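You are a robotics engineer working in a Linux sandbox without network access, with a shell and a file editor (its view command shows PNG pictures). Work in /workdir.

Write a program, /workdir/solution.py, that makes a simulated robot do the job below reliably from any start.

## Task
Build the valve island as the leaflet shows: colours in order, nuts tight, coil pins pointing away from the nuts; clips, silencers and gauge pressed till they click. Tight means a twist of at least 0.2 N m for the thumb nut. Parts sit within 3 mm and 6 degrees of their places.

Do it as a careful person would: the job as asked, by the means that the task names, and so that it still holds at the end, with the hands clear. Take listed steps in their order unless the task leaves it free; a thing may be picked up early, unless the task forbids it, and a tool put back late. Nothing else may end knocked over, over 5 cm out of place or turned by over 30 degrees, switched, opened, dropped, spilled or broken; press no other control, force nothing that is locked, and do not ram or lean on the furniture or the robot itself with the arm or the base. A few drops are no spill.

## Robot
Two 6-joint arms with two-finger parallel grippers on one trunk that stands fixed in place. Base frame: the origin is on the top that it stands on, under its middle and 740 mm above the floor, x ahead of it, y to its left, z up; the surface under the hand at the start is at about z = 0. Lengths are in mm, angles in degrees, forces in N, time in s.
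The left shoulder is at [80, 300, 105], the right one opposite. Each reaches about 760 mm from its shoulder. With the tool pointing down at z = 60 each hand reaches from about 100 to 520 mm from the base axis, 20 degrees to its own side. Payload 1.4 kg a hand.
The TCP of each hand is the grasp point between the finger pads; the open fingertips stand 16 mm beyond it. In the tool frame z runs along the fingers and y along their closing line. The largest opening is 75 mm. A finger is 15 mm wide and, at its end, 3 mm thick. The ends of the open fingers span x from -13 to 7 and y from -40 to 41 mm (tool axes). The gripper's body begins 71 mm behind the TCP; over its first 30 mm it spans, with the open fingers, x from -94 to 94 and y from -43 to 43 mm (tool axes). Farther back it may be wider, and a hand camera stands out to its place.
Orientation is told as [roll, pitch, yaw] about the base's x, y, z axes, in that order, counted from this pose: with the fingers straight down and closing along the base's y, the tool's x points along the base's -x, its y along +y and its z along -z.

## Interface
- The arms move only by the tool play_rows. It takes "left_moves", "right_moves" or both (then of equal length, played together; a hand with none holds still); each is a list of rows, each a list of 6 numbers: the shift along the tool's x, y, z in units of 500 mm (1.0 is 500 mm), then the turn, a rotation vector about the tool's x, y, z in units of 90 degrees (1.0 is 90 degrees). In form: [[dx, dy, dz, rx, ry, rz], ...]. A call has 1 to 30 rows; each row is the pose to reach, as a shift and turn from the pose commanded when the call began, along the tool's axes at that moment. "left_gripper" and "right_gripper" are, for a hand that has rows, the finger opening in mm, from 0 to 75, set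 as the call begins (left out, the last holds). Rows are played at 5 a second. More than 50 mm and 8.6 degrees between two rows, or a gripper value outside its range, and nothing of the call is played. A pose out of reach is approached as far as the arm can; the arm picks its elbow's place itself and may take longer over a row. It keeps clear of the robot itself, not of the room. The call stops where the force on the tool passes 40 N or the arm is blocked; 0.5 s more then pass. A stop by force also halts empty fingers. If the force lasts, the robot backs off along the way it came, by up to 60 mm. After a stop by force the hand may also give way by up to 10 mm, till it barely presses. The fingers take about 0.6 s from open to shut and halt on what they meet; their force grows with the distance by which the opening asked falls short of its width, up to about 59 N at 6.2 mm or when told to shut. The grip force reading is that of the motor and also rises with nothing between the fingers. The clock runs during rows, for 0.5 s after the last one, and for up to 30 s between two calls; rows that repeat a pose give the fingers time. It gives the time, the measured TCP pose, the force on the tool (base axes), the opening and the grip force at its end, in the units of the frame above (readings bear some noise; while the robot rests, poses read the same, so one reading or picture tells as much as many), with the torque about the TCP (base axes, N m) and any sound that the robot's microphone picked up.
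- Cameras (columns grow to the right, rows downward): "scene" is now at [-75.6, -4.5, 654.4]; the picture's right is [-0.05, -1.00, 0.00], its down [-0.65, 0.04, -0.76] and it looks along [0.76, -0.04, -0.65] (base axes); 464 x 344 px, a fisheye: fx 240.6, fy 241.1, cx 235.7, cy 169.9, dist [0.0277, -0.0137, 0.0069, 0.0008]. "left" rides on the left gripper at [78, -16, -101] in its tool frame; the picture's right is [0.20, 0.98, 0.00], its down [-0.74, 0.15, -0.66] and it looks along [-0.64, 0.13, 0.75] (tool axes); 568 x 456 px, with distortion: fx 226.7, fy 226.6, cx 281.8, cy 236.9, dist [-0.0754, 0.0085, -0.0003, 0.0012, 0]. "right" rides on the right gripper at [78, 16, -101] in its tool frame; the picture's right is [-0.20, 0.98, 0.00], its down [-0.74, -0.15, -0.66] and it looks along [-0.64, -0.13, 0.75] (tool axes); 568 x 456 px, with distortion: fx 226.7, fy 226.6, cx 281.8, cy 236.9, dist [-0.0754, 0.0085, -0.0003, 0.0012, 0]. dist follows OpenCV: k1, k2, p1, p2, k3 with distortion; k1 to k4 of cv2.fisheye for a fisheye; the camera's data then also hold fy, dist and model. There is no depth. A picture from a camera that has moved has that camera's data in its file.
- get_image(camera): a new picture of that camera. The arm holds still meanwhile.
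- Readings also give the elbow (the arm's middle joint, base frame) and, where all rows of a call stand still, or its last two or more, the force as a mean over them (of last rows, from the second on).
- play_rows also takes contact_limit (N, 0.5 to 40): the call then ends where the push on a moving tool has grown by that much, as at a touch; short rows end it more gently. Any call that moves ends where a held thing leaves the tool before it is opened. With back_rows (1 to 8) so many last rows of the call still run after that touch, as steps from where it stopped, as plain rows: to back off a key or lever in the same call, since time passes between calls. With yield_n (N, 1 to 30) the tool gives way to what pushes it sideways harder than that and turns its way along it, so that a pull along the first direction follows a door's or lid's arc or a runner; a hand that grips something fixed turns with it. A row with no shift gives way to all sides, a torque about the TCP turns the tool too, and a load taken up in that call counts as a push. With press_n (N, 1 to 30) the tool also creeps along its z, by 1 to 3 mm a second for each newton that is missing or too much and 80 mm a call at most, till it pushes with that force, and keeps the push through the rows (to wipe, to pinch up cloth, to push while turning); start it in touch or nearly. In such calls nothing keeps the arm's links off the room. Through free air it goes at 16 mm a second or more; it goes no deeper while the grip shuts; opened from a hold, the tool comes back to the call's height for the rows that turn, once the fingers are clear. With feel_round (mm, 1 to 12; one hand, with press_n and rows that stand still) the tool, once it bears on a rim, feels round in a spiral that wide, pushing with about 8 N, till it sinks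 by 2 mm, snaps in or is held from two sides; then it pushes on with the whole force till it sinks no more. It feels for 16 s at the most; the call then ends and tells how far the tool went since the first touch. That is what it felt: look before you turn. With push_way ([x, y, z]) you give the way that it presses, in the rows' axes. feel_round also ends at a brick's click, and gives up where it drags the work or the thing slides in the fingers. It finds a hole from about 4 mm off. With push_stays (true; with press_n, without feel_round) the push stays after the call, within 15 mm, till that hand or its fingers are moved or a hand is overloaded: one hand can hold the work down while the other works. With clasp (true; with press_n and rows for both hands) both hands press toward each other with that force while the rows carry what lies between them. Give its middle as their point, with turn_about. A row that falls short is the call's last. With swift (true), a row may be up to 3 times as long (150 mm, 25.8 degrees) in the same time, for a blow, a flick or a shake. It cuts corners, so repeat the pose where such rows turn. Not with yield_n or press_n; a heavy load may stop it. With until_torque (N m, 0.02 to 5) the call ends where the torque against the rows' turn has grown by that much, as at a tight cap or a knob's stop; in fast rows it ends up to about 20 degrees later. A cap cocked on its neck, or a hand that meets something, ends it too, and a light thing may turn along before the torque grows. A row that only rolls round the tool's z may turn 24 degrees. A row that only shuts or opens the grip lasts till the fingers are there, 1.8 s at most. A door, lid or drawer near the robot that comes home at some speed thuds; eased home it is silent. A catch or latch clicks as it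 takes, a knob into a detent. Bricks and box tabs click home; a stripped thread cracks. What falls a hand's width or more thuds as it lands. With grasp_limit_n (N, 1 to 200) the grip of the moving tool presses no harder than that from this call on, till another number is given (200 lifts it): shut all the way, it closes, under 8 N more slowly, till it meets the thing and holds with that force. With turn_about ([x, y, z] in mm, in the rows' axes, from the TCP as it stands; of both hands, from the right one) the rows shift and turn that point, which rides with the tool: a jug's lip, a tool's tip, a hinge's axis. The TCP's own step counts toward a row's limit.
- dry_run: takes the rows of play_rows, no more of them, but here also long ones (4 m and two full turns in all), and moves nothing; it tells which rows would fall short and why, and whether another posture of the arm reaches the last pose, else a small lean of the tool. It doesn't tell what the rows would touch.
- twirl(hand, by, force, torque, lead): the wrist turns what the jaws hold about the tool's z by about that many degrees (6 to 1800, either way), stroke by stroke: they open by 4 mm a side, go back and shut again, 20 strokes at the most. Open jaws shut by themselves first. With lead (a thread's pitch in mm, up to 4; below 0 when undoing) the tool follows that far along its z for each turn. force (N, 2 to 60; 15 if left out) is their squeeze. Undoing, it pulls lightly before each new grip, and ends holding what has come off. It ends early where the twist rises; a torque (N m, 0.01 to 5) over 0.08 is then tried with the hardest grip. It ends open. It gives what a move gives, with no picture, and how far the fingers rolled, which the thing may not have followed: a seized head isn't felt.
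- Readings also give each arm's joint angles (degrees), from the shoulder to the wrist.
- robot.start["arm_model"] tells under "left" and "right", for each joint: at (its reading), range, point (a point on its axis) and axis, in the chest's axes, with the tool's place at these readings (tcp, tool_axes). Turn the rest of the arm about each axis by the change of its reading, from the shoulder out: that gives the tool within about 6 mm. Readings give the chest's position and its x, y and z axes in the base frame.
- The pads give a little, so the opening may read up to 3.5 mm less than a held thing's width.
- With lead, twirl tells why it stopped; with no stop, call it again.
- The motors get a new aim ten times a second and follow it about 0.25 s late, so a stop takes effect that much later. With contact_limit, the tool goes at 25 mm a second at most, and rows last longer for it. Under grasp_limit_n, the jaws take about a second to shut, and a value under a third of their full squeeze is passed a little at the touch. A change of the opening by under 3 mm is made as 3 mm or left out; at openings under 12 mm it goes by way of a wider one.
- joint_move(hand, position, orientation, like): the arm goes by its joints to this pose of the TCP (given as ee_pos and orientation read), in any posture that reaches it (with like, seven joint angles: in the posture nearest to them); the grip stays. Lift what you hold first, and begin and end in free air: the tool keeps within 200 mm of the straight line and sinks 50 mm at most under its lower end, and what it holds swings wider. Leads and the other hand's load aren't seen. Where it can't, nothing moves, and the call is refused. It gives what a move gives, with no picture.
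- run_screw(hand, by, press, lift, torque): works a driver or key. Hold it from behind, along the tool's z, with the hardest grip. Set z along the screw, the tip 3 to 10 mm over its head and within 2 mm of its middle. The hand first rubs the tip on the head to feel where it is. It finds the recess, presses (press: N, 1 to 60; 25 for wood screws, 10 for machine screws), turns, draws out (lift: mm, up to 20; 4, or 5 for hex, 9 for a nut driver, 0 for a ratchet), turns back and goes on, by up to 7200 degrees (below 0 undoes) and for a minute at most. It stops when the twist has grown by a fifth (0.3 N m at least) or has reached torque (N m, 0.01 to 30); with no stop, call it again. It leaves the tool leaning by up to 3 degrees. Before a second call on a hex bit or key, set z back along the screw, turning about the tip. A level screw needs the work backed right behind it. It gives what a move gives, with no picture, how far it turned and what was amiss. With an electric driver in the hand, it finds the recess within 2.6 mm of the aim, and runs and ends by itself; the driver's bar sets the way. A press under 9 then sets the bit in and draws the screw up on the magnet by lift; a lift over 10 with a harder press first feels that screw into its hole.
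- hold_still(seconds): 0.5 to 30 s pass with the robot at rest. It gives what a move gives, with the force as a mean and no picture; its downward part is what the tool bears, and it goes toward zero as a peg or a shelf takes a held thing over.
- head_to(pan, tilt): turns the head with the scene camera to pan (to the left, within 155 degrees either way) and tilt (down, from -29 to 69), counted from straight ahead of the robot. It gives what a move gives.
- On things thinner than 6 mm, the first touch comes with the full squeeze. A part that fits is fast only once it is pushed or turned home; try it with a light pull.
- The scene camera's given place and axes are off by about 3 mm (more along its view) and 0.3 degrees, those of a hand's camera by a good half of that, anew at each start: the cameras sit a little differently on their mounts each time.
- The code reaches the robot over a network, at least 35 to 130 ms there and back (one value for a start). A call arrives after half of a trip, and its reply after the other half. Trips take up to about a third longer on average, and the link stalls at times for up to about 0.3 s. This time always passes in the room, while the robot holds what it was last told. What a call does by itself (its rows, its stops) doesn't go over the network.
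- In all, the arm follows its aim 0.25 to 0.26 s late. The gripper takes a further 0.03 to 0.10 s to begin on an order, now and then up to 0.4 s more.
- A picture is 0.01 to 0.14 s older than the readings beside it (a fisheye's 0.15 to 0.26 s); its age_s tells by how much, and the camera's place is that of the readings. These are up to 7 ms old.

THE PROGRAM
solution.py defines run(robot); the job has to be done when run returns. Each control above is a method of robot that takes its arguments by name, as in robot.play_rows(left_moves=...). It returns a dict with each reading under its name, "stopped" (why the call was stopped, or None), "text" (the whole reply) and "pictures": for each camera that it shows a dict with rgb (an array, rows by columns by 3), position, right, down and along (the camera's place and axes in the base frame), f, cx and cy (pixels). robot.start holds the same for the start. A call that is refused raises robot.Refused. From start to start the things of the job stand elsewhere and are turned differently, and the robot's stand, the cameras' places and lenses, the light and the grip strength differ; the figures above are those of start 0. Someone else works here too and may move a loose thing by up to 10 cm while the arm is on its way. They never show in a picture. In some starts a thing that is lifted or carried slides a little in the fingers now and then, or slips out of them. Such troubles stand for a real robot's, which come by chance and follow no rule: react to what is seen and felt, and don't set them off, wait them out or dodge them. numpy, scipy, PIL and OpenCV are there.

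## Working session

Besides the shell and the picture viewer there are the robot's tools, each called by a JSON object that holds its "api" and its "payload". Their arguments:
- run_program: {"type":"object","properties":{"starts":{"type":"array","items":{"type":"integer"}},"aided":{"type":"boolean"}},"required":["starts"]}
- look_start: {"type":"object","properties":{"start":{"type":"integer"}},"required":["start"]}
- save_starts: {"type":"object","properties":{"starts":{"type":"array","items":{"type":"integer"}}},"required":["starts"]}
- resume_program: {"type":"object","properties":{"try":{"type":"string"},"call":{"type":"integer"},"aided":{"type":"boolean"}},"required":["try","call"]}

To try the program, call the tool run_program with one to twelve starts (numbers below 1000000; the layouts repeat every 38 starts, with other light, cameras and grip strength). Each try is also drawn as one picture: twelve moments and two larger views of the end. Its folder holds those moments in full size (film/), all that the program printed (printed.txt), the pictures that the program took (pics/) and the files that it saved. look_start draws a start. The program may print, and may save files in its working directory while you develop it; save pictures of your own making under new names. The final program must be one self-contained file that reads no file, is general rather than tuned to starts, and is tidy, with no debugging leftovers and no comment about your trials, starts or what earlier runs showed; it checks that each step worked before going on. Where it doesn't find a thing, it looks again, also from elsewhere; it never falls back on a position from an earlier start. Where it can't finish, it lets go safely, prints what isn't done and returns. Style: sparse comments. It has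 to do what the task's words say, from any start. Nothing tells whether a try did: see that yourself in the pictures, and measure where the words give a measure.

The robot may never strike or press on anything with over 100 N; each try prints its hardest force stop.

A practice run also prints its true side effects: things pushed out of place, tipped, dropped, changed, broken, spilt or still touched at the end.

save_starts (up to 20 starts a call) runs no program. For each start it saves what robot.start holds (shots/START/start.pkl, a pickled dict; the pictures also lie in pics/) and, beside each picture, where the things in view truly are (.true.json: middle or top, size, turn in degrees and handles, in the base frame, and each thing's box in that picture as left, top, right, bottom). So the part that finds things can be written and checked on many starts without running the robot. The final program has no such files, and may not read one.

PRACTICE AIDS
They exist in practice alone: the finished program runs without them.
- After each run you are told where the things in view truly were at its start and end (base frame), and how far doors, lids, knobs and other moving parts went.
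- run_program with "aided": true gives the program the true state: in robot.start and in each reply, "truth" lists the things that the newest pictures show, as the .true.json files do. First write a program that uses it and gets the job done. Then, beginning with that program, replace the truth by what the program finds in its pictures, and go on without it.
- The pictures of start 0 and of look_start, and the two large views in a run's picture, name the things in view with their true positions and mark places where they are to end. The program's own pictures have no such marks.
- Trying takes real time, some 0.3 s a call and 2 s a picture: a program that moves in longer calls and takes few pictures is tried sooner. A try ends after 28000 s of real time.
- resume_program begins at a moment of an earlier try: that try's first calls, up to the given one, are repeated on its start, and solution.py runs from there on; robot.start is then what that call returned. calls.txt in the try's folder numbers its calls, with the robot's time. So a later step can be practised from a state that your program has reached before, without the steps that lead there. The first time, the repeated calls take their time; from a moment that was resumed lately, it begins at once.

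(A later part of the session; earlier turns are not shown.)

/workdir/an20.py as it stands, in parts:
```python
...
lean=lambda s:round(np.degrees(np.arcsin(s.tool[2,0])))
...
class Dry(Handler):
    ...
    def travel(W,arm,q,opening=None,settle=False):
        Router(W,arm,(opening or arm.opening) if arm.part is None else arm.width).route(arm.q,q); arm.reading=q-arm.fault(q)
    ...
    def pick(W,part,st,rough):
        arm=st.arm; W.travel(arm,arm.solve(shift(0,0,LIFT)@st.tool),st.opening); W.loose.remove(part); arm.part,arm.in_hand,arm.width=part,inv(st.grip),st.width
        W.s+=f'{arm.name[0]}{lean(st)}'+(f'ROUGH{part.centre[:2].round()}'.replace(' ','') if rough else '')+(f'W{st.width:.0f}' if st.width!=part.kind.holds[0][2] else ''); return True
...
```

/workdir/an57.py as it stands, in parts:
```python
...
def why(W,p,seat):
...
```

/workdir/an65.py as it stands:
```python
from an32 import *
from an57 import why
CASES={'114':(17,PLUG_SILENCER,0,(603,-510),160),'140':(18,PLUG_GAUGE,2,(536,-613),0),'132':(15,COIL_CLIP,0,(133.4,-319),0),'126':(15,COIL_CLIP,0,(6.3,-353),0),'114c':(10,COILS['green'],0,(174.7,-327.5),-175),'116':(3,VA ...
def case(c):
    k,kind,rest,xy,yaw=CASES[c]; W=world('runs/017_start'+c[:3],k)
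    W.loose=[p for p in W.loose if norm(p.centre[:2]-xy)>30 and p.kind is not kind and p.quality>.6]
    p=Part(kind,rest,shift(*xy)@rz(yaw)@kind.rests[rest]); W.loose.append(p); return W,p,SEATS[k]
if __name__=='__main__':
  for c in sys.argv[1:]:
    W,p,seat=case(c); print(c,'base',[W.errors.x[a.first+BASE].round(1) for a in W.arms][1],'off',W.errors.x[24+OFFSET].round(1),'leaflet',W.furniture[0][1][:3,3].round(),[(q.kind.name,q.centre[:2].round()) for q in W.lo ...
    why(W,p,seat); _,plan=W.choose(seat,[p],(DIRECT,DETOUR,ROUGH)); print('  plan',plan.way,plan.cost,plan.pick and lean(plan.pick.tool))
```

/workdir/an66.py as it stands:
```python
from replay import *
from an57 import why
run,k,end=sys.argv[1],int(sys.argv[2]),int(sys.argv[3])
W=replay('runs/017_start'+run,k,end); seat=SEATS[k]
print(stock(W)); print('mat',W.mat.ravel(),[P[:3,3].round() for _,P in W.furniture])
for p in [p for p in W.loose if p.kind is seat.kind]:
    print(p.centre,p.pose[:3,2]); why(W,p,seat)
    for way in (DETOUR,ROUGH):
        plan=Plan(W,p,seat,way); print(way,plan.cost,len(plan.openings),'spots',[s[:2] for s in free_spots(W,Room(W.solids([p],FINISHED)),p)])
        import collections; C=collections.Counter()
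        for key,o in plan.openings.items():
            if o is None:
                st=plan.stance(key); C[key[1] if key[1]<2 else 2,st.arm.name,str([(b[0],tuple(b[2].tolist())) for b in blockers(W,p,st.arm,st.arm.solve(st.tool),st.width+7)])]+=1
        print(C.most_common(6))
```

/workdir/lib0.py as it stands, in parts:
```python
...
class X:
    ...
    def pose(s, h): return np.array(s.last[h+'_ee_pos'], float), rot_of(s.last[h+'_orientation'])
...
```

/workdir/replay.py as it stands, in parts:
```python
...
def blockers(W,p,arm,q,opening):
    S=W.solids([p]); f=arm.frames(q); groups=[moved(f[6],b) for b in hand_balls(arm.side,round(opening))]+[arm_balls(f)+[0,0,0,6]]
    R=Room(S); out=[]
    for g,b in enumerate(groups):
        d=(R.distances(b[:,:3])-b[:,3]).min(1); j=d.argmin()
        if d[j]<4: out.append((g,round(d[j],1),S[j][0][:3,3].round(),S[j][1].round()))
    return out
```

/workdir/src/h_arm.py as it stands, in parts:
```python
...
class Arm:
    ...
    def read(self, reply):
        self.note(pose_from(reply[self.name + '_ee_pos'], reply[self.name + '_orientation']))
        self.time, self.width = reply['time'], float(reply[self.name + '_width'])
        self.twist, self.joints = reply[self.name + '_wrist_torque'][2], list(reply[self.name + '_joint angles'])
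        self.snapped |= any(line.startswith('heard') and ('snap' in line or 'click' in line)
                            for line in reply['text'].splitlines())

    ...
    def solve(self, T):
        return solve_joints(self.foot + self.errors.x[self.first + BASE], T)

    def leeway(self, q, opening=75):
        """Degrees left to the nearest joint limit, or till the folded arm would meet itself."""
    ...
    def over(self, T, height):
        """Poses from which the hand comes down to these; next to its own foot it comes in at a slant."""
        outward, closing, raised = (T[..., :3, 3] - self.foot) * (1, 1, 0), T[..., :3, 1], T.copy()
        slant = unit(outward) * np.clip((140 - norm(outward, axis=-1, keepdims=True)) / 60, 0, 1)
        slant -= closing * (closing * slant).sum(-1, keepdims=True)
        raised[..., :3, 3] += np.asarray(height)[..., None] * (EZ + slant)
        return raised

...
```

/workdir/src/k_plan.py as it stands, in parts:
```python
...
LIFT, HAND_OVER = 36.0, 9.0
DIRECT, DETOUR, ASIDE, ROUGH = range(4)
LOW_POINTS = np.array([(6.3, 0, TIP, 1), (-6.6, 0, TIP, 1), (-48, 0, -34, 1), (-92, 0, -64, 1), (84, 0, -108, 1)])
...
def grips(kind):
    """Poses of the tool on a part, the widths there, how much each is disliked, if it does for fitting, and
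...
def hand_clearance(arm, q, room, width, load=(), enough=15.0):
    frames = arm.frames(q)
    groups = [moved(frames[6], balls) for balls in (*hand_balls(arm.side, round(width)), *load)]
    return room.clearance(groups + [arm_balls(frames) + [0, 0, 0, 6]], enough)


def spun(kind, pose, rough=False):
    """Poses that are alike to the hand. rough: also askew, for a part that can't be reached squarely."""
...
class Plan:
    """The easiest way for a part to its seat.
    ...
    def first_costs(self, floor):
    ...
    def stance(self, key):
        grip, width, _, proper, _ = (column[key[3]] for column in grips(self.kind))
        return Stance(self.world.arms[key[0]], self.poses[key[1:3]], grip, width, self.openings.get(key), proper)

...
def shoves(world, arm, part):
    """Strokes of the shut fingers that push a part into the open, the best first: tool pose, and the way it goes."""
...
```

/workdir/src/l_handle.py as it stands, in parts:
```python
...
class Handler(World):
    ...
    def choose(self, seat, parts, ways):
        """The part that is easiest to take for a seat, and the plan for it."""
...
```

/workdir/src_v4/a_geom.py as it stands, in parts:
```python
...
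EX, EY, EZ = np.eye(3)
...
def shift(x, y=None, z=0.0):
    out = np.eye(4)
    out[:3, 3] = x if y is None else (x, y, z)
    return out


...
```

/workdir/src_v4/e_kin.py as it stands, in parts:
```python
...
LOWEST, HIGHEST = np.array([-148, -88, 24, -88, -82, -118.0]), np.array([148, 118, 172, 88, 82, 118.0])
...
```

```bash
cd /workdir && cat src/h_arm.py src/g_space.py; cat an20.py an32.py an57.py
```

```text
# ---------------------------------------------------------------- what the readings miss

OFFSET, SAG, SLACK, MOUNT, BASE = np.split(np.arange(24), [6, 9, 15, 21])
SCENE, PLACE = 48 + np.arange(6), 54 + np.arange(3)
SLACK_SPREAD = np.array([0.18, 0.11, 0.11, 0.15, 0.18, 0.18])


class Errors:
    """A Kalman filter: each arm's joint offsets, sag, slack, camera mount and base, the scene camera, the manifold."""

    def __init__(self):
        arm = np.r_[0.6, 0.7, 0.7, 2.5, 2, 2, 0.04, 0.08, 0.2, SLACK_SPREAD, 1.3, 1.3, 3, 0.2, 0.2, 0.2, 12, 7, 3]
        self.x = np.zeros(57)
        self.P = np.diag(np.r_[arm, arm, 2.5, 2.5, 5, 0.3, 0.3, 0.3, 15, 15, 1.5] ** 2)

    def loosen(self, which, kept):
        """Slack changes as the joints move."""
        self.x[which] *= kept
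        self.P[which] *= kept
        self.P[:, which] *= kept
        self.P[which, which] += (1 - kept ** 2) * SLACK_SPREAD ** 2

    def expect(self, seen, which, spread):
        """How a pose seen(x) in a camera changes with the state, and its covariance."""
        H, base = np.zeros((6, len(self.x))), seen(self.x)
        for k in which:
            H[:, k] = gap(base, seen(self.x + 0.01 * (np.arange(len(self.x)) == k))) * 100
        return H, H @ self.P @ H.T + np.diag(np.square(spread))

    def learn(self, H, before, step, after):
        gain = self.P @ H.T @ np.linalg.inv(before)
        self.x = self.x + gain @ step
        self.P = self.P - gain @ (before - after) @ gain.T


def weight_torques(q):
    """What the arm's weight puts on shoulder, elbow and wrist, in N m."""
    frames = chain(np.zeros(3), q)
    out = np.array([f[:3, 3] @ frames[0][:3, 0] for f in frames]) / 100
    centres = np.array([(out[1] + out[2]) / 2, (out[2] + out[3]) / 2, 0.8 * out[4] + 0.2 * out[6]])
    masses = np.array([1.5, 1.0, 1.4])
    return np.array([masses[k:] @ (centres[k:] - out[k + 1]) for k in range(3)])


# ---------------------------------------------------------------- the arms

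FRICTION = np.array([0.5, 1.27, 1.25, 1.42, 1.2, 1.0])
DROOP = np.array([0.0, 0.21, 0.1, 0.12, 0.0, 0.0])
STIFFNESS = np.radians([80, 80, 80, 10, 10, 10])
QUIET_SHAKE = np.array([1, 1, -1, 1, -1, -1])
ROW_UNITS = np.array([500, 500, 500, 90, 90, 90])
FOLDED = 112


class Trouble(Exception):
    """A step didn't work and is to be tried afresh."""


class Shortfall(Trouble):
    """The arm stopped short of a pose."""


class Unfinished(Exception):
    """The job can't go on."""


class Arm:
    """Poses and joint angles here are the estimated true ones, except for `reading`, `aim` and commands."""

    def __init__(self, robot, name, errors):
        self.robot, self.name, self.errors = robot, name, errors
        self.side, self.first = (1, 0) if name == 'left' else (-1, 24)
        self.foot = np.array([60.0, 300.0 * self.side, 105.0])
        self.reading, self.other, self.trim, self.snapped = None, None, np.zeros(6), False
        self.read(robot.start)
        self.lose_aim()
        self.opening = self.width
        self.mount = inv(chain(self.foot, self.reading)[6]) @ View(robot.start['pictures'][name]).pose
        self.part, self.in_hand, self.held_width, self.park = None, None, None, None
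        self.misses, self.idle_twists = [], [0.15]

    def read(self, reply):
        self.note(pose_from(reply[self.name + '_ee_pos'], reply[self.name + '_orientation']))
        self.time, self.width = reply['time'], float(reply[self.name + '_width'])
        self.twist, self.joints = reply[self.name + '_wrist_torque'][2], list(reply[self.name + '_joint angles'])
        self.snapped |= any(line.startswith('heard') and ('snap' in line or 'click' in line)
                            for line in reply['text'].splitlines())

    def lose_aim(self):
        """At the start and after any stop, the commanded pose is only known to be near the measured one."""
        self.aim, self.adrift = chain(self.foot, self.reading)[6], True

    def note(self, T):
        q = solve_joints(self.foot, T)
        if self.reading is not None:
            self.errors.loosen(self.first + SLACK, np.exp(-np.abs(q - self.reading).max() / 8))
        self.reading = q

    def fault(self, q, x=None):
        x = (self.errors.x if x is None else x)[self.first:]
        return x[OFFSET] + x[SLACK] + np.r_[0, (x[SAG] + (0.06, 0.13, 0.15)) * weight_torques(q), 0, 0]

    @property
    def q(self):
        return self.reading + self.fault(self.reading)

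    @property
    def tcp(self):
        return self.tool(self.errors.x)

    def tool(self, x):
        return chain(self.foot + x[self.first + BASE], self.reading + self.fault(self.reading, x))[6]

    def camera(self, x):
        return nudge(self.tool(x) @ self.mount, x[self.first + MOUNT])

    def frames(self, q):
        return chain(self.foot + self.errors.x[self.first + BASE], q)

    def solve(self, T):
        return solve_joints(self.foot + self.errors.x[self.first + BASE], T)

    def leeway(self, q, opening=75):
        """Degrees left to the nearest joint limit, or till the folded arm would meet itself."""
        both = np.stack([q, q - self.errors.x[self.first + OFFSET]])
        left = np.nan_to_num(np.minimum(both - LOWEST, HIGHEST - both).min(-1), nan=-99.0)
        folded = (both[..., 2] > FOLDED) & (left > -5)
        if folded.any():
            left[folded] = np.minimum(left[folded], own_clearance(self.side, both[folded], opening) / 2 - 2)
        return left.min(0)

    def over(self, T, height):
        """Poses from which the hand comes down to these; next to its own foot it comes in at a slant."""
        outward, closing, raised = (T[..., :3, 3] - self.foot) * (1, 1, 0), T[..., :3, 1], T.copy()
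        slant = unit(outward) * np.clip((140 - norm(outward, axis=-1, keepdims=True)) / 60, 0, 1)
        slant -= closing * (closing * slant).sum(-1, keepdims=True)
        raised[..., :3, 3] += np.asarray(height)[..., None] * (EZ + slant)
        return raised

    def missed(self, T):
        """How often a step has failed from about these poses."""
        offs = [(inv(miss) @ T - np.eye(4))[:, :3] for miss in self.misses]
        return sum((norm(off[..., 3], axis=1) < 25) & (norm(off[..., :3], axis=(1, 2)) < 0.3) for off in offs)

    def load(self):
        return [] if self.part is None else [(self.part.kind.shape, self.tcp @ self.in_hand)]

    def picture(self):
        view = View(self.robot.get_image(camera=self.name)['pictures'][self.name])
        self.note(view.pose @ inv(self.mount))
        view.blind[322:] = 1
        view.camera, view.states, view.arm = self.camera, self.first + np.arange(24), self
        view.pose = self.camera(self.errors.x)
        return view

    def command(self, q):
        return q - self.fault(q - self.fault(q)) - DROOP + self.trim

    def jump(self, q):
        """Goes by the joints, which also tells where the command stands."""
        self.trim = np.zeros(6)
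        T = chain(self.foot, np.clip(self.command(q), LOWEST + 1, HIGHEST - 1))[6]
        try:
            reply = self.robot.joint_move(hand=self.name, position=T[:3, 3].tolist(), orientation=orientation_of(T),
                                          like=self.joints)
        except self.robot.Refused:
            return
        self.aim, self.adrift = T, False
        self.heed(reply)

    def heed(self, reply):
        self.read(reply)
        if reply['stopped']:
            self.lose_aim()
            self.other.lose_aim()
            raise Trouble(reply['stopped'])
        if 'out of reach' in reply['text']:
            self.lose_aim()
            raise Shortfall(f'the {self.name} arm fell short')

    def play(self, commands, grip=None, **options):
        """Plays joint commands, five a second."""
        if not np.isfinite(commands).all():
            raise Trouble('a pose is out of reach')
        poses, commands = [self.aim], np.clip(commands, LOWEST + 0.4, HIGHEST - 0.4)
        opening = self.width if grip is None else max(grip, 20)
        for _ in range(10 * (commands[:, 2].max() > FOLDED)):
            commands[:, 2] -= 0.4 * (own_clearance(self.side, commands, opening) < 5)
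        for q in commands:
            step = gap(poses[-1], chain(self.foot, q)[6])
            count = int(max(norm(step[:3]) / 49, norm(step[3:]) / 8.4) / (3 if options.get('swift') else 1)) + 1
            poses += [nudge(poses[-1], step * k / count) for k in range(1, count + 1)]
        if grip is not None:
            self.opening = options[self.name + '_gripper'] = float(np.clip(grip, 0, 75))
        for k in range(0, len(poses) - 1, 30):
            rows = [(gap(poses[k], T) / ROW_UNITS).tolist() for T in poses[k + 1:k + 31]]
            self.heed(self.robot.play_rows(**{self.name + '_moves': rows}, **options))
        self.aim = poses[-1]

    def line(self, T, q=None):
        """Joint angles along a straight line to T."""
        A = self.tcp if q is None else self.frames(q)[6]
        step = gap(A, T)
        count = int(max(norm(step[:3]) / 10, norm(step[3:]) / 4)) + 1
        return self.solve(np.array([nudge(A, step * k / count) for k in range(count + 1)]))

    def paced(self, path, speed):
        """A path as rows that start and stop gently."""
        leeway = self.leeway(path, 0)
        if not np.isfinite(path).all() or leeway.min() < min(leeway[0] - 1.5, -3):
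            raise Trouble('a pose is out of reach')
        poses = [self.frames(q)[6] for q in path]
        steps = np.array([gap(a, b) for a, b in zip(poses, poses[1:])])
        way = np.r_[0, np.cumsum(np.maximum(norm(steps[:, :3], axis=1) / 44, norm(steps[:, 3:], axis=1) / 7.5) + 1e-6)]
        count = int(way[-1] / speed + 2.3)
        pace = np.minimum(np.minimum(np.arange(count) + 0.6, count - 0.65 - np.arange(count)) / 1.4, 1)
        at = np.cumsum(pace) / pace.sum() * way[-1]
        return list(np.array([np.interp(at, way, column) for column in path.T]).T)

    def led(self, rows):
        """Commands that run ahead of each joint by its friction."""
        out, lead, last = [], np.zeros(6), self.q
        for q in rows:
            lead = np.clip(lead + (q - last) * 8, -1, 1)
            out.append(self.command(q) + lead * FRICTION)
            last = q
        return out

    def shaken(self, q, sizes=(1.5, 1.25, 1.0, 0.75)):
        """A dying shake of the joints, which frees them and hardly moves the TCP."""
        centre, swings = self.command(q), np.repeat([(-1) ** k * size for k, size in enumerate(sizes)], 2)
        return [centre + size * FRICTION * QUIET_SHAKE for size in swings] + [centre]

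    def follow(self, *paths, speed=1.0, grip=None, settle=False):
        rows = [q for path in paths if len(path) > 1 for q in self.paced(path, speed)]
        self.play(self.led(rows) + (self.shaken(rows[-1]) if settle else []), grip)
        if settle:
            self.learn_trim(rows[-1])

    def learn_trim(self, q):
        self.trim = np.clip(self.trim + 0.6 * np.clip(q - self.q, -0.8, 0.8), -1.5, 1.5)

    def settle(self, T, sideways, upward, tries=2):
        q = self.solve(T)
        for _ in range(tries):
            off = (self.tcp - T)[:3, 3]
            if norm(off[:2]) < sideways and abs(off[2]) < upward:
                break
            self.play(self.shaken(q))
            self.learn_trim(q)

    def give(self, q, force, point=(0, 0, 0), torque=(0, 0, 0)):
        """How far to command beyond q for a push (base axes) at a point of the tool."""
        frames = self.frames(q)
        torque = np.array(torque) + np.cross(frames[6][:3, :3] @ point, force) / 1000
        return jacobian(frames).T @ np.r_[np.degrees(force) / 1000, torque] / STIFFNESS

    def grip(self, width, force=200):
        self.play([self.command(self.q)] * (3 if force > 60 else 6), width, grasp_limit_n=force)

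    @property
    def holds(self):
        return self.part is not None and self.width > max(self.held_width - 14, 4)


# ---------------------------------------------------------------- clearances


def hull(shape, pose):
    """A shape's solids as rows of (frame, half sizes, is round)."""
    out = []
    for s in shape.blocks:
        low, high = s['corners'].min(0), s['corners'].max(0)
        if (high - low).min() > 0.5:
            out.append(slab(*zip(low, high), pose))
    for s in shape.rods:
        if s['length'] > 0.5:
            out.append(post(*apply(pose, [s['foot'], s['foot'] + s['axis'] * s['length']]), s['radius']))
    return out


def slab(x, y, z, T=np.eye(4)):
    spans = np.array([x, y, z], float)
    return T @ shift(spans.mean(1)), np.ptp(spans, axis=1) / 2, False


def post(a, b, radius):
    a, b = np.array([a, b], float)
    return shift((a + b) / 2) @ swing(EZ, b - a), np.array([radius, radius, norm(b - a) / 2]), True


def outside(beyond):
    """The distance from a box, given how far a point is beyond its faces along each axis."""
    return np.sqrt((np.maximum(beyond, 0) ** 2).sum(-1)) + np.minimum(beyond.max(-1), 0)


class Room:
    """Obstacles, for distances from balls (rows of x, y, z, radius)."""

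    def __init__(self, solids):
        self.frames, self.half, self.round = (np.array(column) for column in zip(*solids))

    def distances(self, points, which=slice(None)):
        frames, half = self.frames[which], self.half[which]
        local = np.abs((points[None] - frames[:, None, :3, 3]) @ frames[:, :3, :3])
        rods = self.round[which]
        local[rods, :, 0], local[rods, :, 1] = np.hypot(local[rods, :, 0], local[rods, :, 1]), 0
        return outside(local - half[:, None])

    def clearance(self, groups, enough=15.0):
        least = enough
        for balls in groups:
            middle = balls[:, :3].mean(0)
            reach = (norm(balls[:, :3] - middle, axis=1) + balls[:, 3]).max()
            near = np.flatnonzero(self.distances(middle[None])[:, 0] < reach + least)
            if len(near):
                least = min(least, (self.distances(balls[:, :3], near) - balls[:, 3]).min())
        return least


def moved(T, balls):
    return np.c_[apply(T, balls[:, :3]), balls[:, 3]]


def beads(a, b, radius):
    count = int(norm(np.subtract(b, a)) / (0.7 * radius)) + 2
    return np.c_[np.linspace(a, b, count), np.full(count, radius)]


def finger_skin(levels, step):
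    """Points on a finger of the +y side, shut."""
    out = []
    for z in levels:
        back = np.interp(z, (-64, -34, TIP), (-92, -48, -6.6))
        thick = np.interp(z, (-54.5, -12.3, TIP), (25.2, 7.6, 2.85))
        xs = np.linspace(back, 6.3, int((6.3 - back) / step) + 2)
        out += [(x, y, z, 0) for x in xs for y in np.linspace(0, thick, int(thick / step / 1.5) + 2)]
    return np.array(out)


SKINS = finger_skin(np.linspace(TIP, -20, 10), 4.0), finger_skin(np.linspace(-26, -70, 7), 8.0)
PALM = np.concatenate([beads((x, -30, -86), (x, 30, -86), 18) for x in (-80, -56, -32, -8)])


@functools.lru_cache(maxsize=64)
def hand_balls(side, width):
    """Fingertips, finger roots, and the body with its camera, in the tool's axes and with a margin."""
    groups = [np.concatenate([(skin + [0, width / 2, 0, margin]) * [1, s, 1, 1] for s in (-1, 1)])
              for skin, margin in zip(SKINS, (0, 1.5))]
    camera = (84, -17 * side, -108)
    body = [PALM, beads((-44, 0, -125), (-44, 0, -166), 42), beads((0, 0, -125), camera, 14), [(*camera, 24)]]
    return groups + [np.concatenate(body) + [0, 0, 0, 4]]


def arm_balls(frames):
    elbow, wrist, hand = (frames[k][:3, 3] for k in (2, 3, 4))
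    bend = apply(frames[2], (-60, 0, 20))
    return np.concatenate([beads(elbow, bend, 56), beads(bend, wrist, 42), beads(wrist, hand, 46),
                           beads(apply(frames[3], (35, 0, -30)), apply(frames[4], (45, 0, 0)), 38)])


def arm_solids(frames):
    foot = frames[0][:3, 3]
    return [slab((-46, 46), (-118, 118), (-105, -18), shift(foot)), post(foot - 50 * EZ, foot + 50 * EZ, 72),
            post(frames[1][:3, 3], apply(frames[1], (0, 0, 320)), 55),
            post(*apply(frames[2], [(-45, 0, -50), (-60, 0, 290)]), 58),
            slab((-135, 110), (-65, 65), (-270, 15), frames[6])]


OWN_BODY = (((0, 0, -105), (36, 109, 78), 0), ((4, 0, 0), (19, 8, 5), 45), ((20, 0, 150), (25, 30, 150), 5))


def own_clearance(side, qs, opening):
    """How far the hand is from its own arm's foot, shoulder and upper arm, for rows of joint angles."""
    halves = [(x, y + opening / 2, z, 0) for x, y, z in ((6, 7.5, 0), (-7, 7.5, 0), (6, 26.5, -60), (-50, 26.5, -55))]
    halves = np.array(halves + [(-80, 46, -86, 15), (-20, 46, -86, 15)])
    balls = np.r_[halves, halves * (1, -1, 1, 1), [(90, -20, -128, 5), (66, -15, -112, 10), (-44, 0, -125, 38)]]
    qs, spots = qs * (side, 1, 1, 1, side, side) - (0, 0, 0, 180, 0, 0), apply(TOOL, balls[:, :3])
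    gaps = []
    for k in range(5, -1, -1):
        turns = Rotation.from_rotvec(np.outer(-qs[:, k], np.eye(3)[AXES[k]]), degrees=True)
        spots = spots @ turns.as_matrix() + LINKS[k]
        for middle, half, rounding in OWN_BODY[k:k + 1]:
            gaps.append(outside(np.abs(spots - middle) - half) - rounding - balls[:, 3])
    return np.min(gaps, (0, 2))


def arm_screens(side, frames, width):
    """Bodies that stand for an arm in pictures taken from elsewhere."""
    ends = [(apply(frames[1], (0, 0, -20)), apply(frames[1], (0, 0, 310)), 46),
            (*apply(frames[2], [(0, 0, -45), (-60, 0, 70)]), 60), (*apply(frames[2], [(-60, 0, 0), (-60, 0, 290)]), 44),
            (apply(frames[3], (20, 0, 40)), apply(frames[4], (20, 0, -20)), 70),
            (*apply(frames[6], [(-44, 0, -160), (-44, 0, -62)]), 72),
            (*apply(frames[6], [(-10, 0, -108), (112, -20 * side, -104)]), 30)]
    links = Shape([rod(a, norm(b - a), radius, DARK, unit(b - a)) for a, b, radius in ends], 60)
    return [(links, np.eye(4))] + [(finger_screen(round(width + d)), frames[6] @ shift(0, 0, 4)) for d in (-12, 0, 12)]
from an14 import *
Ms=pickle.load(open('man38.pkl','rb'))
class R0:
    Refused=KeyError
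    def __init__(s,n): s.start=load(n)
lean=lambda s:round(np.degrees(np.arcsin(s.tool[2,0])))
def setup(n,cls=Handler):
    W=cls(R0(n)); v=W.scene(); W.origin=Ms[n]; W.furnish([v]); W.furniture[1:]=[(RAIL,Ms[n]@shift(116,-280))]; W.unseen*=0
    W.mat=np.array([[-40,Ms[n][0,3]+390],[Ms[n][1,3]-598,Ms[n][1,3]+598]])
    W.take_stock(v); T=[Part(KN[NAME[a]],0,P) for a,P in truth(n)]
    for t in T:
        if t.kind is PLUG_SILENCER: t.pose=shift(*t.centre[:2])@rz(bearing(t.pose[:3,2]))@t.kind.rests[0]
    W.loose=T+[p for p in W.loose if p.quality>.5 and all(norm(p.centre-t.centre)>35 for t in T)]
    for a in W.arms: a.park=W.parking(a,45); a.reading=a.park.copy()
    return W
class Dry(Handler):
    s=''
    def travel(W,arm,q,opening=None,settle=False):
        Router(W,arm,(opening or arm.opening) if arm.part is None else arm.width).route(arm.q,q); arm.reading=q-arm.fault(q)
    def search(W,kind,around=None): raise Unfinished('-')
    def inspect(W,arm,part,like):
        arm.picture=lambda:None; W.look_at(arm,part.centre,like)
        for p in W.loose: p.seen_by=None
        part.seen_by=arm
    def pick(W,part,st,rough):
        arm=st.arm; W.travel(arm,arm.solve(shift(0,0,LIFT)@st.tool),st.opening); W.loose.remove(part); arm.part,arm.in_hand,arm.width=part,inv(st.grip),st.width
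        W.s+=f'{arm.name[0]}{lean(st)}'+(f'ROUGH{part.centre[:2].round()}'.replace(' ','') if rough else '')+(f'W{st.width:.0f}' if st.width!=part.kind.holds[0][2] else ''); return True
    def shove(W,arm,part):
        t0=time.time()
        for T,stroke in itertools.islice(shoves(W,arm,part),1):
            W.travel(arm,arm.solve(shift(0,0,LIFT)@T),0.1); arm.opening=0.1; part.pose=shift(.85*stroke)@part.pose; q=arm.solve(shift(stroke+LIFT*EZ)@T); arm.reading=q-arm.fault(q); W.s+='SHOVE!%d,%d(%.0fs)'%(*stroke[:2],time.time()-t0)
    def lay_down(W,st,rest):
        arm=st.arm; W.travel(arm,arm.solve(shift(0,0,LIFT)@st.tool)); W.loose.append(Part(arm.part.kind,rest,st.part_pose)); arm.part=None; arm.opening=st.opening; W.s+='+'
if __name__=='__main__':
  for n in map(int,sys.argv[1:]):
    t0=time.time(); W=setup(n,Dry); out=[]
    try: W.clear_ahead(SEATS[0])
    except Trouble as e: W.s+='!'+str(e).replace(' ','_')
    if W.s: out.append('ASIDE:'+W.s)
    for k,seat in enumerate(SEATS):
        W.s=''; W.island=seat.island
        try:
            st=W.fetch(seat); W.travel(st.arm,st.arm.solve(shift(0,0,seat.travel+8)@st.tool)); st.arm.opening=st.opening
        except Unfinished: W.s+='-'
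        except Trouble as e:
            W.s+='!'+str(e).replace(' ','_'); P=[p for p in W.loose if p.kind is seat.kind]
            if P: W.s+=str(P[0].centre[:2].round()).replace(' ',''); W.loose.remove(P[0])
        for a in W.arms: a.part=None
        if W.s and any(c in W.s for c in ('!','ROUGH','W')) or W.s.count('+')>1: out.append(f'{k}:'+W.s)
        if any(Router(W,a,a.opening).space(a.q,Router(W,a,75).low)<-3 for a in W.arms):
            for a in W.arms: a.reading=a.park.copy()
    print(n,'%.0fs'%(time.time()-t0),' '.join(out),flush=True)
"""plans for parts in odd rests"""
from dev import *
import pickle,sys,time
exec(open('rec.py').read().split('def _snap')[1].join(['def _snap','']).split('_FITS = ')[0])
class R:
    def dry_run(s,**k): return dict(text="ok")
    Refused=KeyError
def world(run,k):
    log,notes=pickle.load(open(run+'/log.pkl','rb')); r=R(); r.start=unpack(log[0][2]); W=Builder(r)
    n=next(n for n in notes if n[1]=='seat' and n[2]==k); _restore(W,n[3],k)
    for a in W.arms: a.reading=a.park-a.fault(a.park)
    return W
lean=lambda T: int(round(np.degrees(np.arcsin(T[2,0]))))
if __name__=='__main__':
  W=world('runs/011_start0',12); W.loose=[]
  for si in map(int,sys.argv[1:]):
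    seat=SEATS[si]; kind=seat.kind
    for rest in range(len(kind.rests)):
        out=[]
        for yaw in list(kind.yaws(rest,90)):
            part=Part(kind,rest,shift(300,-560)@rz(yaw+20)@kind.rests[rest]); s=''
            for step in range(5):
                W.loose=[part]; _,plan=W.choose(seat,[part],(DIRECT,DETOUR,ROUGH))
                if plan.pick is None: s+=' NONE'; break
                s+=f' {plan.pick.arm.name[0]}{lean(plan.pick.tool)}/{lean(plan.place.tool)}w{plan.pick.width:.0f}'+'R'*(plan.way==ROUGH)
                if plan.next_rest is None: break
                s+=f'>r{plan.next_rest}'; part=Part(kind,plan.next_rest,plan.place.part_pose)
            out.append(s)
        print(kind.name,'r%d'%rest,' |'.join(out),flush=True)
"""why no pick: dense sampling of tool poses on a part"""
from an55 import *
def why(W,p,seat):
    G,widths,_,proper,_=grips(p.kind); poses=np.array(spun(p.kind,p.pose,True)); T=(poses[:,None]@G).reshape(-1,4,4); w=np.tile(widths,len(poses))
    heights=T[:,2,:]@LOW_POINTS.T-(np.abs(T[:,2,1])*(w/2+6))[:,None]; ok=(T[:,2,2]<-.4)&(np.abs(T[:,2,1])<.26)&(heights>LOW_MARGINS).all(-1)
    T,w=T[ok],w[ok]; room=Room(W.solids([p]))
    for arm in W.arms:
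        q=arm.solve(T); lim=np.nan_to_num(np.minimum(q-LOWEST,HIGHEST-q),nan=-99); own=np.where(lim.min(1)>-20,own_clearance(arm.side,np.nan_to_num(q),w[0]+13),-99)
        sc=np.minimum(lim.min(1),own/2-2)
        for i in np.argsort(-sc)[:4]:
            if sc[i]>-25: print('  ',arm.name,'q',q[i].round(),'lim %.1f J%d own %.1f'%(lim[i].min(),lim[i].argmin()+1,own[i]),'lean %.0f'%np.degrees(np.arcsin(T[i,2,0])),'w',w[i],'room %.1f %.1f'%tuple(hand_clearance(arm,q[i],room,w[i]+e) for e in (7,20)))
if __name__=='__main__':
  for a in sys.argv[1:]:
    if a=='L12':
        W=setup(12,Dry); p=min(W.loose,key=lambda p:norm(p.centre[:2]-(4,-355))); W.loose=[p]; print(p.kind.name,p.rest,p.centre); why(W,p,SEATS[15])
    else:
        W,n,si,p,d,r=sample_case(int(a)); W.loose=[p]; print(a,p.kind.name,p.rest,p.centre.round(),'yaw %.0f'%bearing(p.pose[:3,2 if abs(p.pose[2,2])<.9 else 0]),d.round()); why(W,p,SEATS[si])
```

```bash
cd /workdir && export PYTHONPATH=. && python - <<'E'
import re
s=open('an20.py').read()
s=s.replace("for p in W.loose: p.seen_by=None\n        part.seen_by=arm","for p in W.loose:\n            if p is not part: p.seen_by=()\n        part.seen_by={arm,*part.seen_by}")
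s=s.replace("W.travel(arm,arm.solve(shift(0,0,LIFT)@st.tool),st.opening); W.loose.remove(part)","W.travel(arm,arm.solve(arm.over(st.tool,LIFT)),st.opening); W.loose.remove(part)")
s=s.replace("W.travel(arm,arm.solve(shift(0,0,LIFT)@T),0.1)","W.travel(arm,arm.solve(arm.over(T,LIFT)),0.1)").replace("q=arm.solve(shift(stroke+LIFT*EZ)@T)","q=arm.solve(arm.over(shift(stroke)@T,LIFT))")
open('an20.py','w').write(s)
s=open('an65.py').read()
s=s.replace("(603,-510),160)","(604,-507),78)")
s=s.replace("why(W,p,seat); _,plan=W.choose(seat,[p],(DIRECT,DETOUR,ROUGH)); print('  plan',plan.way,plan.cost,plan.pick and lean(plan.pick.tool))",
"""print(p.pose[:3,2]); why(W,p,seat)
    for p.failures in (0,1,2):
        _,plan=W.choose(seat,[p],(DIRECT,DETOUR,ROUGH)); print('  plan',p.failures,plan.way,plan.cost,plan.pick and lean(plan.pick.tool))
        if plan.pick: break
    else: print('  shove',[(s.round(),lean(T)) for T,s in itertools.islice(shoves(W,W.arms[1],p),1)])""")
open('an65.py','w').write(s)
E
cat dev.py | head -30; time python an65.py 114 140 132 126 140b 114c
```

```text
import glob, sys
from tools import *
for f in sorted(glob.glob('/workdir/src/[a-y]_*.py')): exec(compile(open(f).read(),f,'exec'))
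np.set_printoptions(precision=2,suppress=True,linewidth=200)
def draw(view,items,k=3,margin=15,flip=True,crop=True,rgb=None):
    """items: (shape,pose,others) or Fit"""
    im=up(np.clip(view.rgb if rgb is None else rgb,0,255).astype(np.uint8),k); allp=[]
    for it in items:
        if isinstance(it,Fit):
            if not hasattr(it,'edges'): continue
            px=view.pixels(apply(it.pose,it.edges.points)); g=it.good
        else:
            e=Edges(view,*it); px=e.pixels; g=np.ones(len(px))*.7
        allp.append(px)
        for p,q in zip(px,g): cv2.circle(im,tuple(np.rint(((p+.5)*k-.5)*4).astype(int)),4,(0,255,255) if q>.5 else (255,0,255),-1,cv2.LINE_AA,2)
    if crop and allp and len(np.concatenate(allp)):
        p=np.concatenate(allp); a=np.maximum(p.min(0)-margin,0)*k; b=(p.max(0)+margin)*k
        im=im[int(a[1]):int(b[1]),int(a[0]):int(b[0])]
    return np.ascontiguousarray(im[::-1,::-1] if flip and not view.fisheye else im)
def bundle(make,par,views,poses,spread,fixed=(),reaches=(6,5,4,3,3,2,2,2),others=None,sig=3.):
    """fit shape parameters and one pose per view"""
    names=[k for k in par if k not in fixed]; par=dict(par); p0=dict(par); poses=list(poses); guess=list(poses); n=len(names)
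    for reach in reaches:
        sh=make(par); shs=[make({**par,k:par[k]+1e-3}) for k in names]
        rows=[]
        for i,v in enumerate(views):
            ot=others[i] if others else ()
            poses[i]=Fit(v,sh,guess[i],spread,ot,(reach,),start=poses[i]).pose
            e=Edges(v,sh,poses[i],ot); off,tr=e.match(v,e.pixels,reach); eye=apply(inv(poses[i]),v.pose[:3,3])
            J=np.zeros((len(off),n+6*len(views)))Traceback (most recent call last):
  File "/workdir/an65.py", line 1, in <module>
    from an32 import *
  File "/workdir/an32.py", line 2, in <module>
    from dev import *
  File "/workdir/dev.py", line 2, in <module>
    from tools import *
  File "/workdir/tools.py", line 1, in <module>
    import pickle, json, numpy as np, cv2
ModuleNotFoundError: No module named 'cv2'

real	0m0.110s
user	0m0.157s
sys	0m0.016s
```

```bash
cd /workdir && export PYTHONPATH=. && (time python an66.py 114 17 880; time python an66.py 140 18 779) 2>&1 | cut -c1-400
```

```text
Traceback (most recent call last):
  File "/workdir/an66.py", line 1, in <module>
    from replay import *
  File "/workdir/replay.py", line 2, in <module>
    from an32 import *
  File "/workdir/an32.py", line 2, in <module>
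    from dev import *
  File "/workdir/dev.py", line 2, in <module>
    from tools import *
  File "/workdir/tools.py", line 1, in <module>
    import pickle, json, numpy as np, cv2
ModuleNotFoundError: No module named 'cv2'

real	0m0.133s
user	0m0.208s
sys	0m0.004s
Traceback (most recent call last):
  File "/workdir/an66.py", line 1, in <module>
    from replay import *
  File "/workdir/replay.py", line 2, in <module>
    from an32 import *
  File "/workdir/an32.py", line 2, in <module>
    from dev import *
  File "/workdir/dev.py", line 2, in <module>
    from tools import *
  File "/workdir/tools.py", line 1, in <module>
    import pickle, json, numpy as np, cv2
ModuleNotFoundError: No module named 'cv2'

real	0m0.091s
user	0m0.134s
sys	0m0.012s
```

```bash
cd /workdir && (time python an66.py 114 17 880; time python an66.py 140 18 779) 2>&1 | cut -c1-400
```

```text
stop diverged at 876: joint_move vs get_image
[('silver valve', 0, (668, -502), 0.21), ('silencer', 0, (471, -450), 0.49), ('silver valve', 0, (574, -467), 0.4), ('silver valve', 0, (611, -474), 0.36), ('gauge', 0, (449, -372), 0.88), ('silver valve', 0, (456, -434), 0.33), ('black coil', 1, (114, -226), 0.47), ('silencer', 0, (594, -510), 0.58)]
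mat [ -40.  741. -836.  364.] [array([ 508., -242.,    4.]), array([ 461., -520.,   -2.])]
[ 471.33 -449.88    9.2 ] [-0.5   0.86  0.  ]
   right q [-22.  20. 108.  23.   8.  15.] lim 64.3 J3 own 194.6 lean -30 w 47.0 room -12.7 -12.8
   right q [-22.  20. 108.  23.   8.  15.] lim 64.3 J3 own 194.6 lean -30 w 47.0 room -12.7 -12.8
   right q [-18.  18. 110.  23.  -9. -16.] lim 62.0 J3 own 200.8 lean -30 w 17.6 room -14.5 -13.5
   right q [-16.  20. 108.  26. -15. -28.] lim 61.7 J4 own 219.4 lean -30 w 17.6 room -24.0 -24.0
1 inf 33 spots [array([200.,   0.]), array([125., -25.]), array([250.,  75.]), array([ 300., -475.])]
[((0, 'right', '[(0, (456.0, -434.0, 15.0)), (1, (461.0, -413.0, 49.0))]'), 19), ((0, 'right', '[(0, (456.0, -434.0, 15.0))]'), 4), ((0, 'right', '[(0, (456.0, -434.0, 15.0)), (1, (461.0, -413.0, 49.0)), (2, (584.0, -240.0, 133.0))]'), 4), ((0, 'right', '[(0, (456.0, -434.0, 15.0)), (1, (461.0, -413.0, 49.0)), (2, (349.0, -237.0, 18.0))]'), 2), ((0, 'right', '[(0, (456.0, -434.0, 15.0)), (1, (461.
3 23.420067879029013 95 spots [array([200.,   0.]), array([125., -25.]), array([250.,  75.]), array([ 300., -475.])]
[((0, 'right', '[(0, (456.0, -434.0, 15.0)), (1, (461.0, -413.0, 49.0))]'), 19), ((0, 'right', '[(0, (456.0, -434.0, 15.0))]'), 15), ((0, 'right', '[(0, (456.0, -434.0, 15.0)), (1, (461.0, -413.0, 49.0)), (2, (377.0, -329.0, 67.0))]'), 9), ((0, 'right', '[(0, (456.0, -434.0, 15.0)), (1, (461.0, -413.0, 49.0)), (2, (584.0, -240.0, 133.0))]'), 4), ((2, 'right', '[(1, (-12.0, 0.0, 165.0)), (2, (-12.0
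[ 594.47 -509.83    8.38] [ 0.26  0.97 -0.  ]
   right q [-21.  45.  70.  30.  -3.  -5.] lim 46.0 J3 own 244.7 lean -35 w 47.0 room -14.3 -14.4
   right q [-21.  45.  70.  30.  -3.  -5.] lim 46.0 J3 own 244.7 lean -35 w 47.0 room -14.3 -14.4
   right q [-23.  45.  70.  30.   4.   6.] lim 45.9 J3 own 241.4 lean -35 w 47.0 room -14.4 -14.4
   right q [-23.  45.  70.  30.   4.   6.] lim 45.9 J3 own 241.4 lean -35 w 47.0 room -14.4 -14.4
1 inf 10 spots [array([200.,   0.]), array([125., -25.]), array([250.,  75.]), array([ 300., -475.])]
[((0, 'right', '[(0, (611.0, -474.0, 15.0)), (1, (589.0, -484.0, 49.0)), (2, (584.0, -240.0, 133.0))]'), 6), ((0, 'right', '[(0, (611.0, -474.0, 15.0)), (1, (589.0, -484.0, 49.0)), (2, (456.0, -434.0, 15.0))]'), 4)]
3 33.06315326067687 110 spots [array([200.,   0.]), array([125., -25.]), array([250.,  75.]), array([ 300., -475.])]
[((0, 'right', '[(0, (611.0, -474.0, 15.0)), (1, (589.0, -484.0, 49.0)), (2, (584.0, -240.0, 133.0))]'), 14), ((2, 'right', '[(1, (-12.0, 0.0, 165.0)), (2, (-12.0, 0.0, 165.0)), (3, (-12.0, 0.0, 165.0))]'), 10), ((0, 'right', '[(0, (611.0, -474.0, 15.0)), (1, (611.0, -474.0, 15.0)), (2, (584.0, -240.0, 133.0)), (3, (584.0, -240.0, 133.0))]'), 7), ((0, 'right', '[(0, (611.0, -474.0, 15.0)), (1, (61

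real	0m11.879s
user	0m11.851s
sys	0m0.220s
stop diverged at 771: play_rows vs get_image
[('gauge', 1, (8, 123), 0.28), ('gauge', 0, (547, -545), 0.75)]
mat [ -40.  741. -842.  364.] [array([ 519., -261.,    2.]), array([ 468., -521.,   -0.])]
[  8.44 123.48  21.1 ] [0.96 0.28 0.  ]
   left q [-113.   20.  118.   72.    7.  -13.] lim 15.9 J4 own 38.1 lean 30 w 42 room -49.1 -49.1
   left q [-112.   15.  121.   69.    6.  -14.] lim 19.1 J4 own 35.0 lean 25 w 42 room -55.7 -55.7
   left q [-118.   23.  117.   74.   12.  -18.] lim 14.5 J4 own 32.7 lean 35 w 42 room -21.8 -25.3
   left q [-118.   18.  120.   71.   11.  -19.] lim 17.5 J4 own 31.8 lean 30 w 42 room -26.1 -26.1
   right q [101.  26.  97.  37. -22. -45.] lim 46.6 J1 own 243.6 lean -30 w 42 room -71.5 -71.5
   right q [100.  28.  92.  42. -18. -45.] lim 45.5 J4 own 239.9 lean -25 w 42 room -65.8 -65.8
   right q [103.  23. 102.  31. -26. -45.] lim 44.9 J1 own 240.9 lean -35 w 42 room -84.9 -84.9
   right q [104.  27.  96.  40. -31. -59.] lim 44.0 J1 own 238.1 lean -35 w 42 room -78.8 -78.8
1 31.13771760768948 66 spots [array([150.,  25.]), array([225.,   0.]), array([250.,  75.]), array([175., -50.])]
[((0, 'right', '[(3, (-12.0, 0.0, 165.0))]'), 18), ((1, 'right', '[(0, (324.0, -330.0, 67.0)), (1, (324.0, -330.0, 67.0))]'), 12), ((1, 'right', '[(0, (380.0, -330.0, 67.0)), (1, (374.0, -285.0, 99.0)), (2, (352.0, -231.0, 47.0))]'), 4), ((1, 'right', '[(0, (324.0, -330.0, 67.0)), (1, (324.0, -330.0, 67.0)), (2, (376.0, -231.0, 77.0))]'), 2), ((0, 'right', '[]'), 1), ((1, 'right', '[(0, (380.0, -3
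3 21.631549001204487 31 spots [array([150.,  25.]), array([225.,   0.]), array([250.,  75.]), array([175., -50.])]
[((1, 'right', '[(0, (380.0, -330.0, 67.0))]'), 5), ((0, 'right', '[]'), 2), ((1, 'right', '[(0, (324.0, -330.0, 67.0))]'), 1)]
[ 546.88 -544.5    19.31] [0. 0. 1.]
   right q [-26.  30.  99.   1.  -4.  -3.] lim 72.8 J3 own 277.0 lean -50 w 42 room 2.0 2.0
   right q [-31.  30. 100.  -1.   9. -11.] lim 71.8 J3 own 277.1 lean -48 w 42 room 8.7 8.7
   right q [-30.  31.  98.   2.  10.   9.] lim 71.8 J5 own 276.0 lean -50 w 42 room 15.0 15.0
   right q [-28.  31.  95.   7.  -4. -23.] lim 71.4 J3 own 274.1 lean -43 w 42 room 14.9 14.9
1 6.94602250554058 68 spots [array([200.,   0.]), array([125., -25.]), array([250.,  75.]), array([ 300., -475.])]
[((1, 'right', '[(0, (324.0, -330.0, 67.0))]'), 7), ((1, 'right', '[(0, (380.0, -330.0, 67.0))]'), 3), ((1, 'right', '[(0, (380.0, -330.0, 67.0)), (2, (329.0, -231.0, 74.0))]'), 3), ((1, 'right', '[(2, (375.0, -231.0, 99.0))]'), 3), ((1, 'right', '[(0, (324.0, -330.0, 67.0)), (1, (324.0, -330.0, 67.0))]'), 2), ((1, 'right', '[(0, (380.0, -330.0, 67.0)), (2, (375.0, -231.0, 99.0))]'), 1)]
3 15.68389166240568 23 spots [array([200.,   0.]), array([125., -25.]), array([250.,  75.]), array([ 300., -475.])]
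[((1, 'right', '[(0, (380.0, -330.0, 67.0))]'), 5), ((1, 'right', '[(0, (324.0, -330.0, 67.0))]'), 1)]

real	0m9.437s
user	0m9.438s
sys	0m0.182s
```

```bash
cd /workdir && cat > an68.py <<'E'
from an65 import *
from replay import blockers
W,p,seat=case('126'); p.failures=2
arm=W.arms[1]
plan=Plan(W,p,seat,ROUGH); c=plan.first_costs(0)
print(np.isfinite(c[1,0]).sum(),len(plan.openings), LOWEST,HIGHEST)
for i,j in np.argwhere(np.isfinite(c[1,0])):
    st=plan.stance((1,0,i,j)); qs=arm.solve(np.array([arm.over(st.tool,k*LIFT) for k in (0,.5,1)]))
    print(i,j,lean(st.tool),st.width,'%.1f'%c[1,0,i,j],plan.openings.get((1,0,i,j),'?'),qs[0].round(),qs[2].round(),arm.leeway(qs,st.width+7).round(1),[round(hand_clearance(arm,q,plan.rooms[1][0],st.width+7),1) for q in qs],blockers(W,p,arm,qs[2],st.width+7))
G,widths,_,proper,_=grips(p.kind); poses=np.array(spun(p.kind,p.pose,True)); T=(poses[:,None]@G).reshape(-1,4,4); w=np.tile(widths,len(poses))
q=arm.solve(T); r=arm.solve(arm.over(T,LIFT)); l=arm.leeway(q,27); lr=arm.leeway(r,27)
for i in np.argsort(-l)[:12]: print(lean(T[i]),w[i],q[i].round(),r[i].round(),l[i].round(1),lr[i].round(1),(T[i,2]@LOW_POINTS.T).round(1))
E
python an68.py; grep -n "clip" runs/017_start126/trace.txt | tail -20; ls runs | grep -E "start(12|50|88)$"
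```

```text
0 0 [-148.  -88.   24.  -88.  -82. -118.] [148. 118. 172.  88.  82. 118.]
70 20 [-143.   54.  118.   84.   10.   12.] [-144.   50.  111.   94.    9.   12.] 1.7 -8.5 [ 12.8   0.7 -25.9 -59.6 116.4]
70 20 [-144.   53.  118.   84.   10.   12.] [-144.   49.  111.   95.    9.   12.] 1.6 -9.1 [ 17.4   5.3 -21.3 -55.  121. ]
75 20 [-143.   54.  118.   83.    6.   -2.] [-144.   50.  111.   94.    6.   -2.] 1.3 -8.0 [  9.3  -3.1 -30.6 -65.4 116. ]
66 20 [-144.   49.  120.   81.   10.   11.] [-145.   46.  112.   92.   10.   11.] 1.2 -6.4 [ 12.4   0.6 -21.1 -51.2 123.8]
70 20 [-144.   54.  118.   84.    3.  -15.] [-144.   50.  111.   95.    2.  -15.] 1.2 -9.2 [ 12.8   0.7 -25.9 -59.6 116.4]
66 20 [-144.   48.  120.   82.   10.   11.] [-145.   45.  112.   93.    9.   11.] 1.0 -7.1 [ 16.9   5.2 -16.6 -46.7 128.3]
75 20 [-143.   53.  118.   83.    6.   -2.] [-144.   49.  111.   95.    6.   -2.] 0.9 -8.6 [ 14.1   1.6 -25.9 -60.6 120.8]
70 20 [-143.   49.  120.   81.    6.   -2.] [-144.   46.  112.   92.    6.   -2.] 0.6 -5.8 [  8.9  -3.2 -25.6 -56.7 123.7]
62 20 [-145.   44.  122.   79.   10.   11.] [-145.   42.  114.   90.   10.   11.] 0.6 -4.2 [ 11.9   0.6 -16.  -42.4 130.4]
80 20 [-143.   59.  116.   85.    6.   -1.] [-144.   55.  109.   96.    6.   -1.] 0.6 -10.0 [  9.7  -3.  -35.4 -73.5 107.5]
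70 20 [-143.   53.  118.   84.    3.  -15.] [-144.   49.  111.   96.    2.  -15.] 0.5 -9.8 [ 17.4   5.3 -21.3 -55.  121. ]
62 20 [-145.   43.  123.   80.   10.   11.] [-146.   41.  114.   91.   10.   11.] 0.4 -4.9 [ 16.4   5.  -11.6 -38.  134.9]
299:1977 #835  inspect right clip [6.8 -353.3] ['clip r0 0.45']
300:1980 #837  inspect right clip [6.6 -352.7] ['clip r0 0.47']
301:1980 #837 TROUBLE no clip could be picked up fetch
304:1989 #841  +look_on clip
307:2001 #845   fallen clip None
308:2013 #848  inspect right clip [6.2 -352.8] ['clip r0 0.47']
309:2016 #850  inspect right clip [6.3 -352.8] ['clip r0 0.50']
317:2044 #861  +look_on clip
320:2057 #865   fallen clip None
321:2069 #868  inspect right clip [6.1 -352.3] ['clip r0 0.47']
322:2072 #870  inspect right clip [6.5 -352.9] ['clip r0 0.47']
323:2075 #872  inspect right clip [6.1 -352.2] ['clip r0 0.49']
324:2078 #874  inspect right clip [7.1 -352.9] ['clip r0 0.31']
325:2081 #876  inspect right clip [6.2 -352.8] ['clip r0 0.46']
326:2084 #878  inspect right clip [5.9 -352.9] ['clip r0 0.34']
327:2087 #880  inspect right clip [6.6 -352.8] ['clip r0 0.46']
328:2090 #882  inspect right clip [6.3 -352.4] ['clip r0 0.47']
329:2093 #884  inspect right clip [6.9 -352.9] ['clip r0 0.46']
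330:2093 #884 TROUBLE no clip could be picked up fetch
331:2093 #884 TROUBLE no clip could be picked up mount
014_start12
015_start12
016_start12
```

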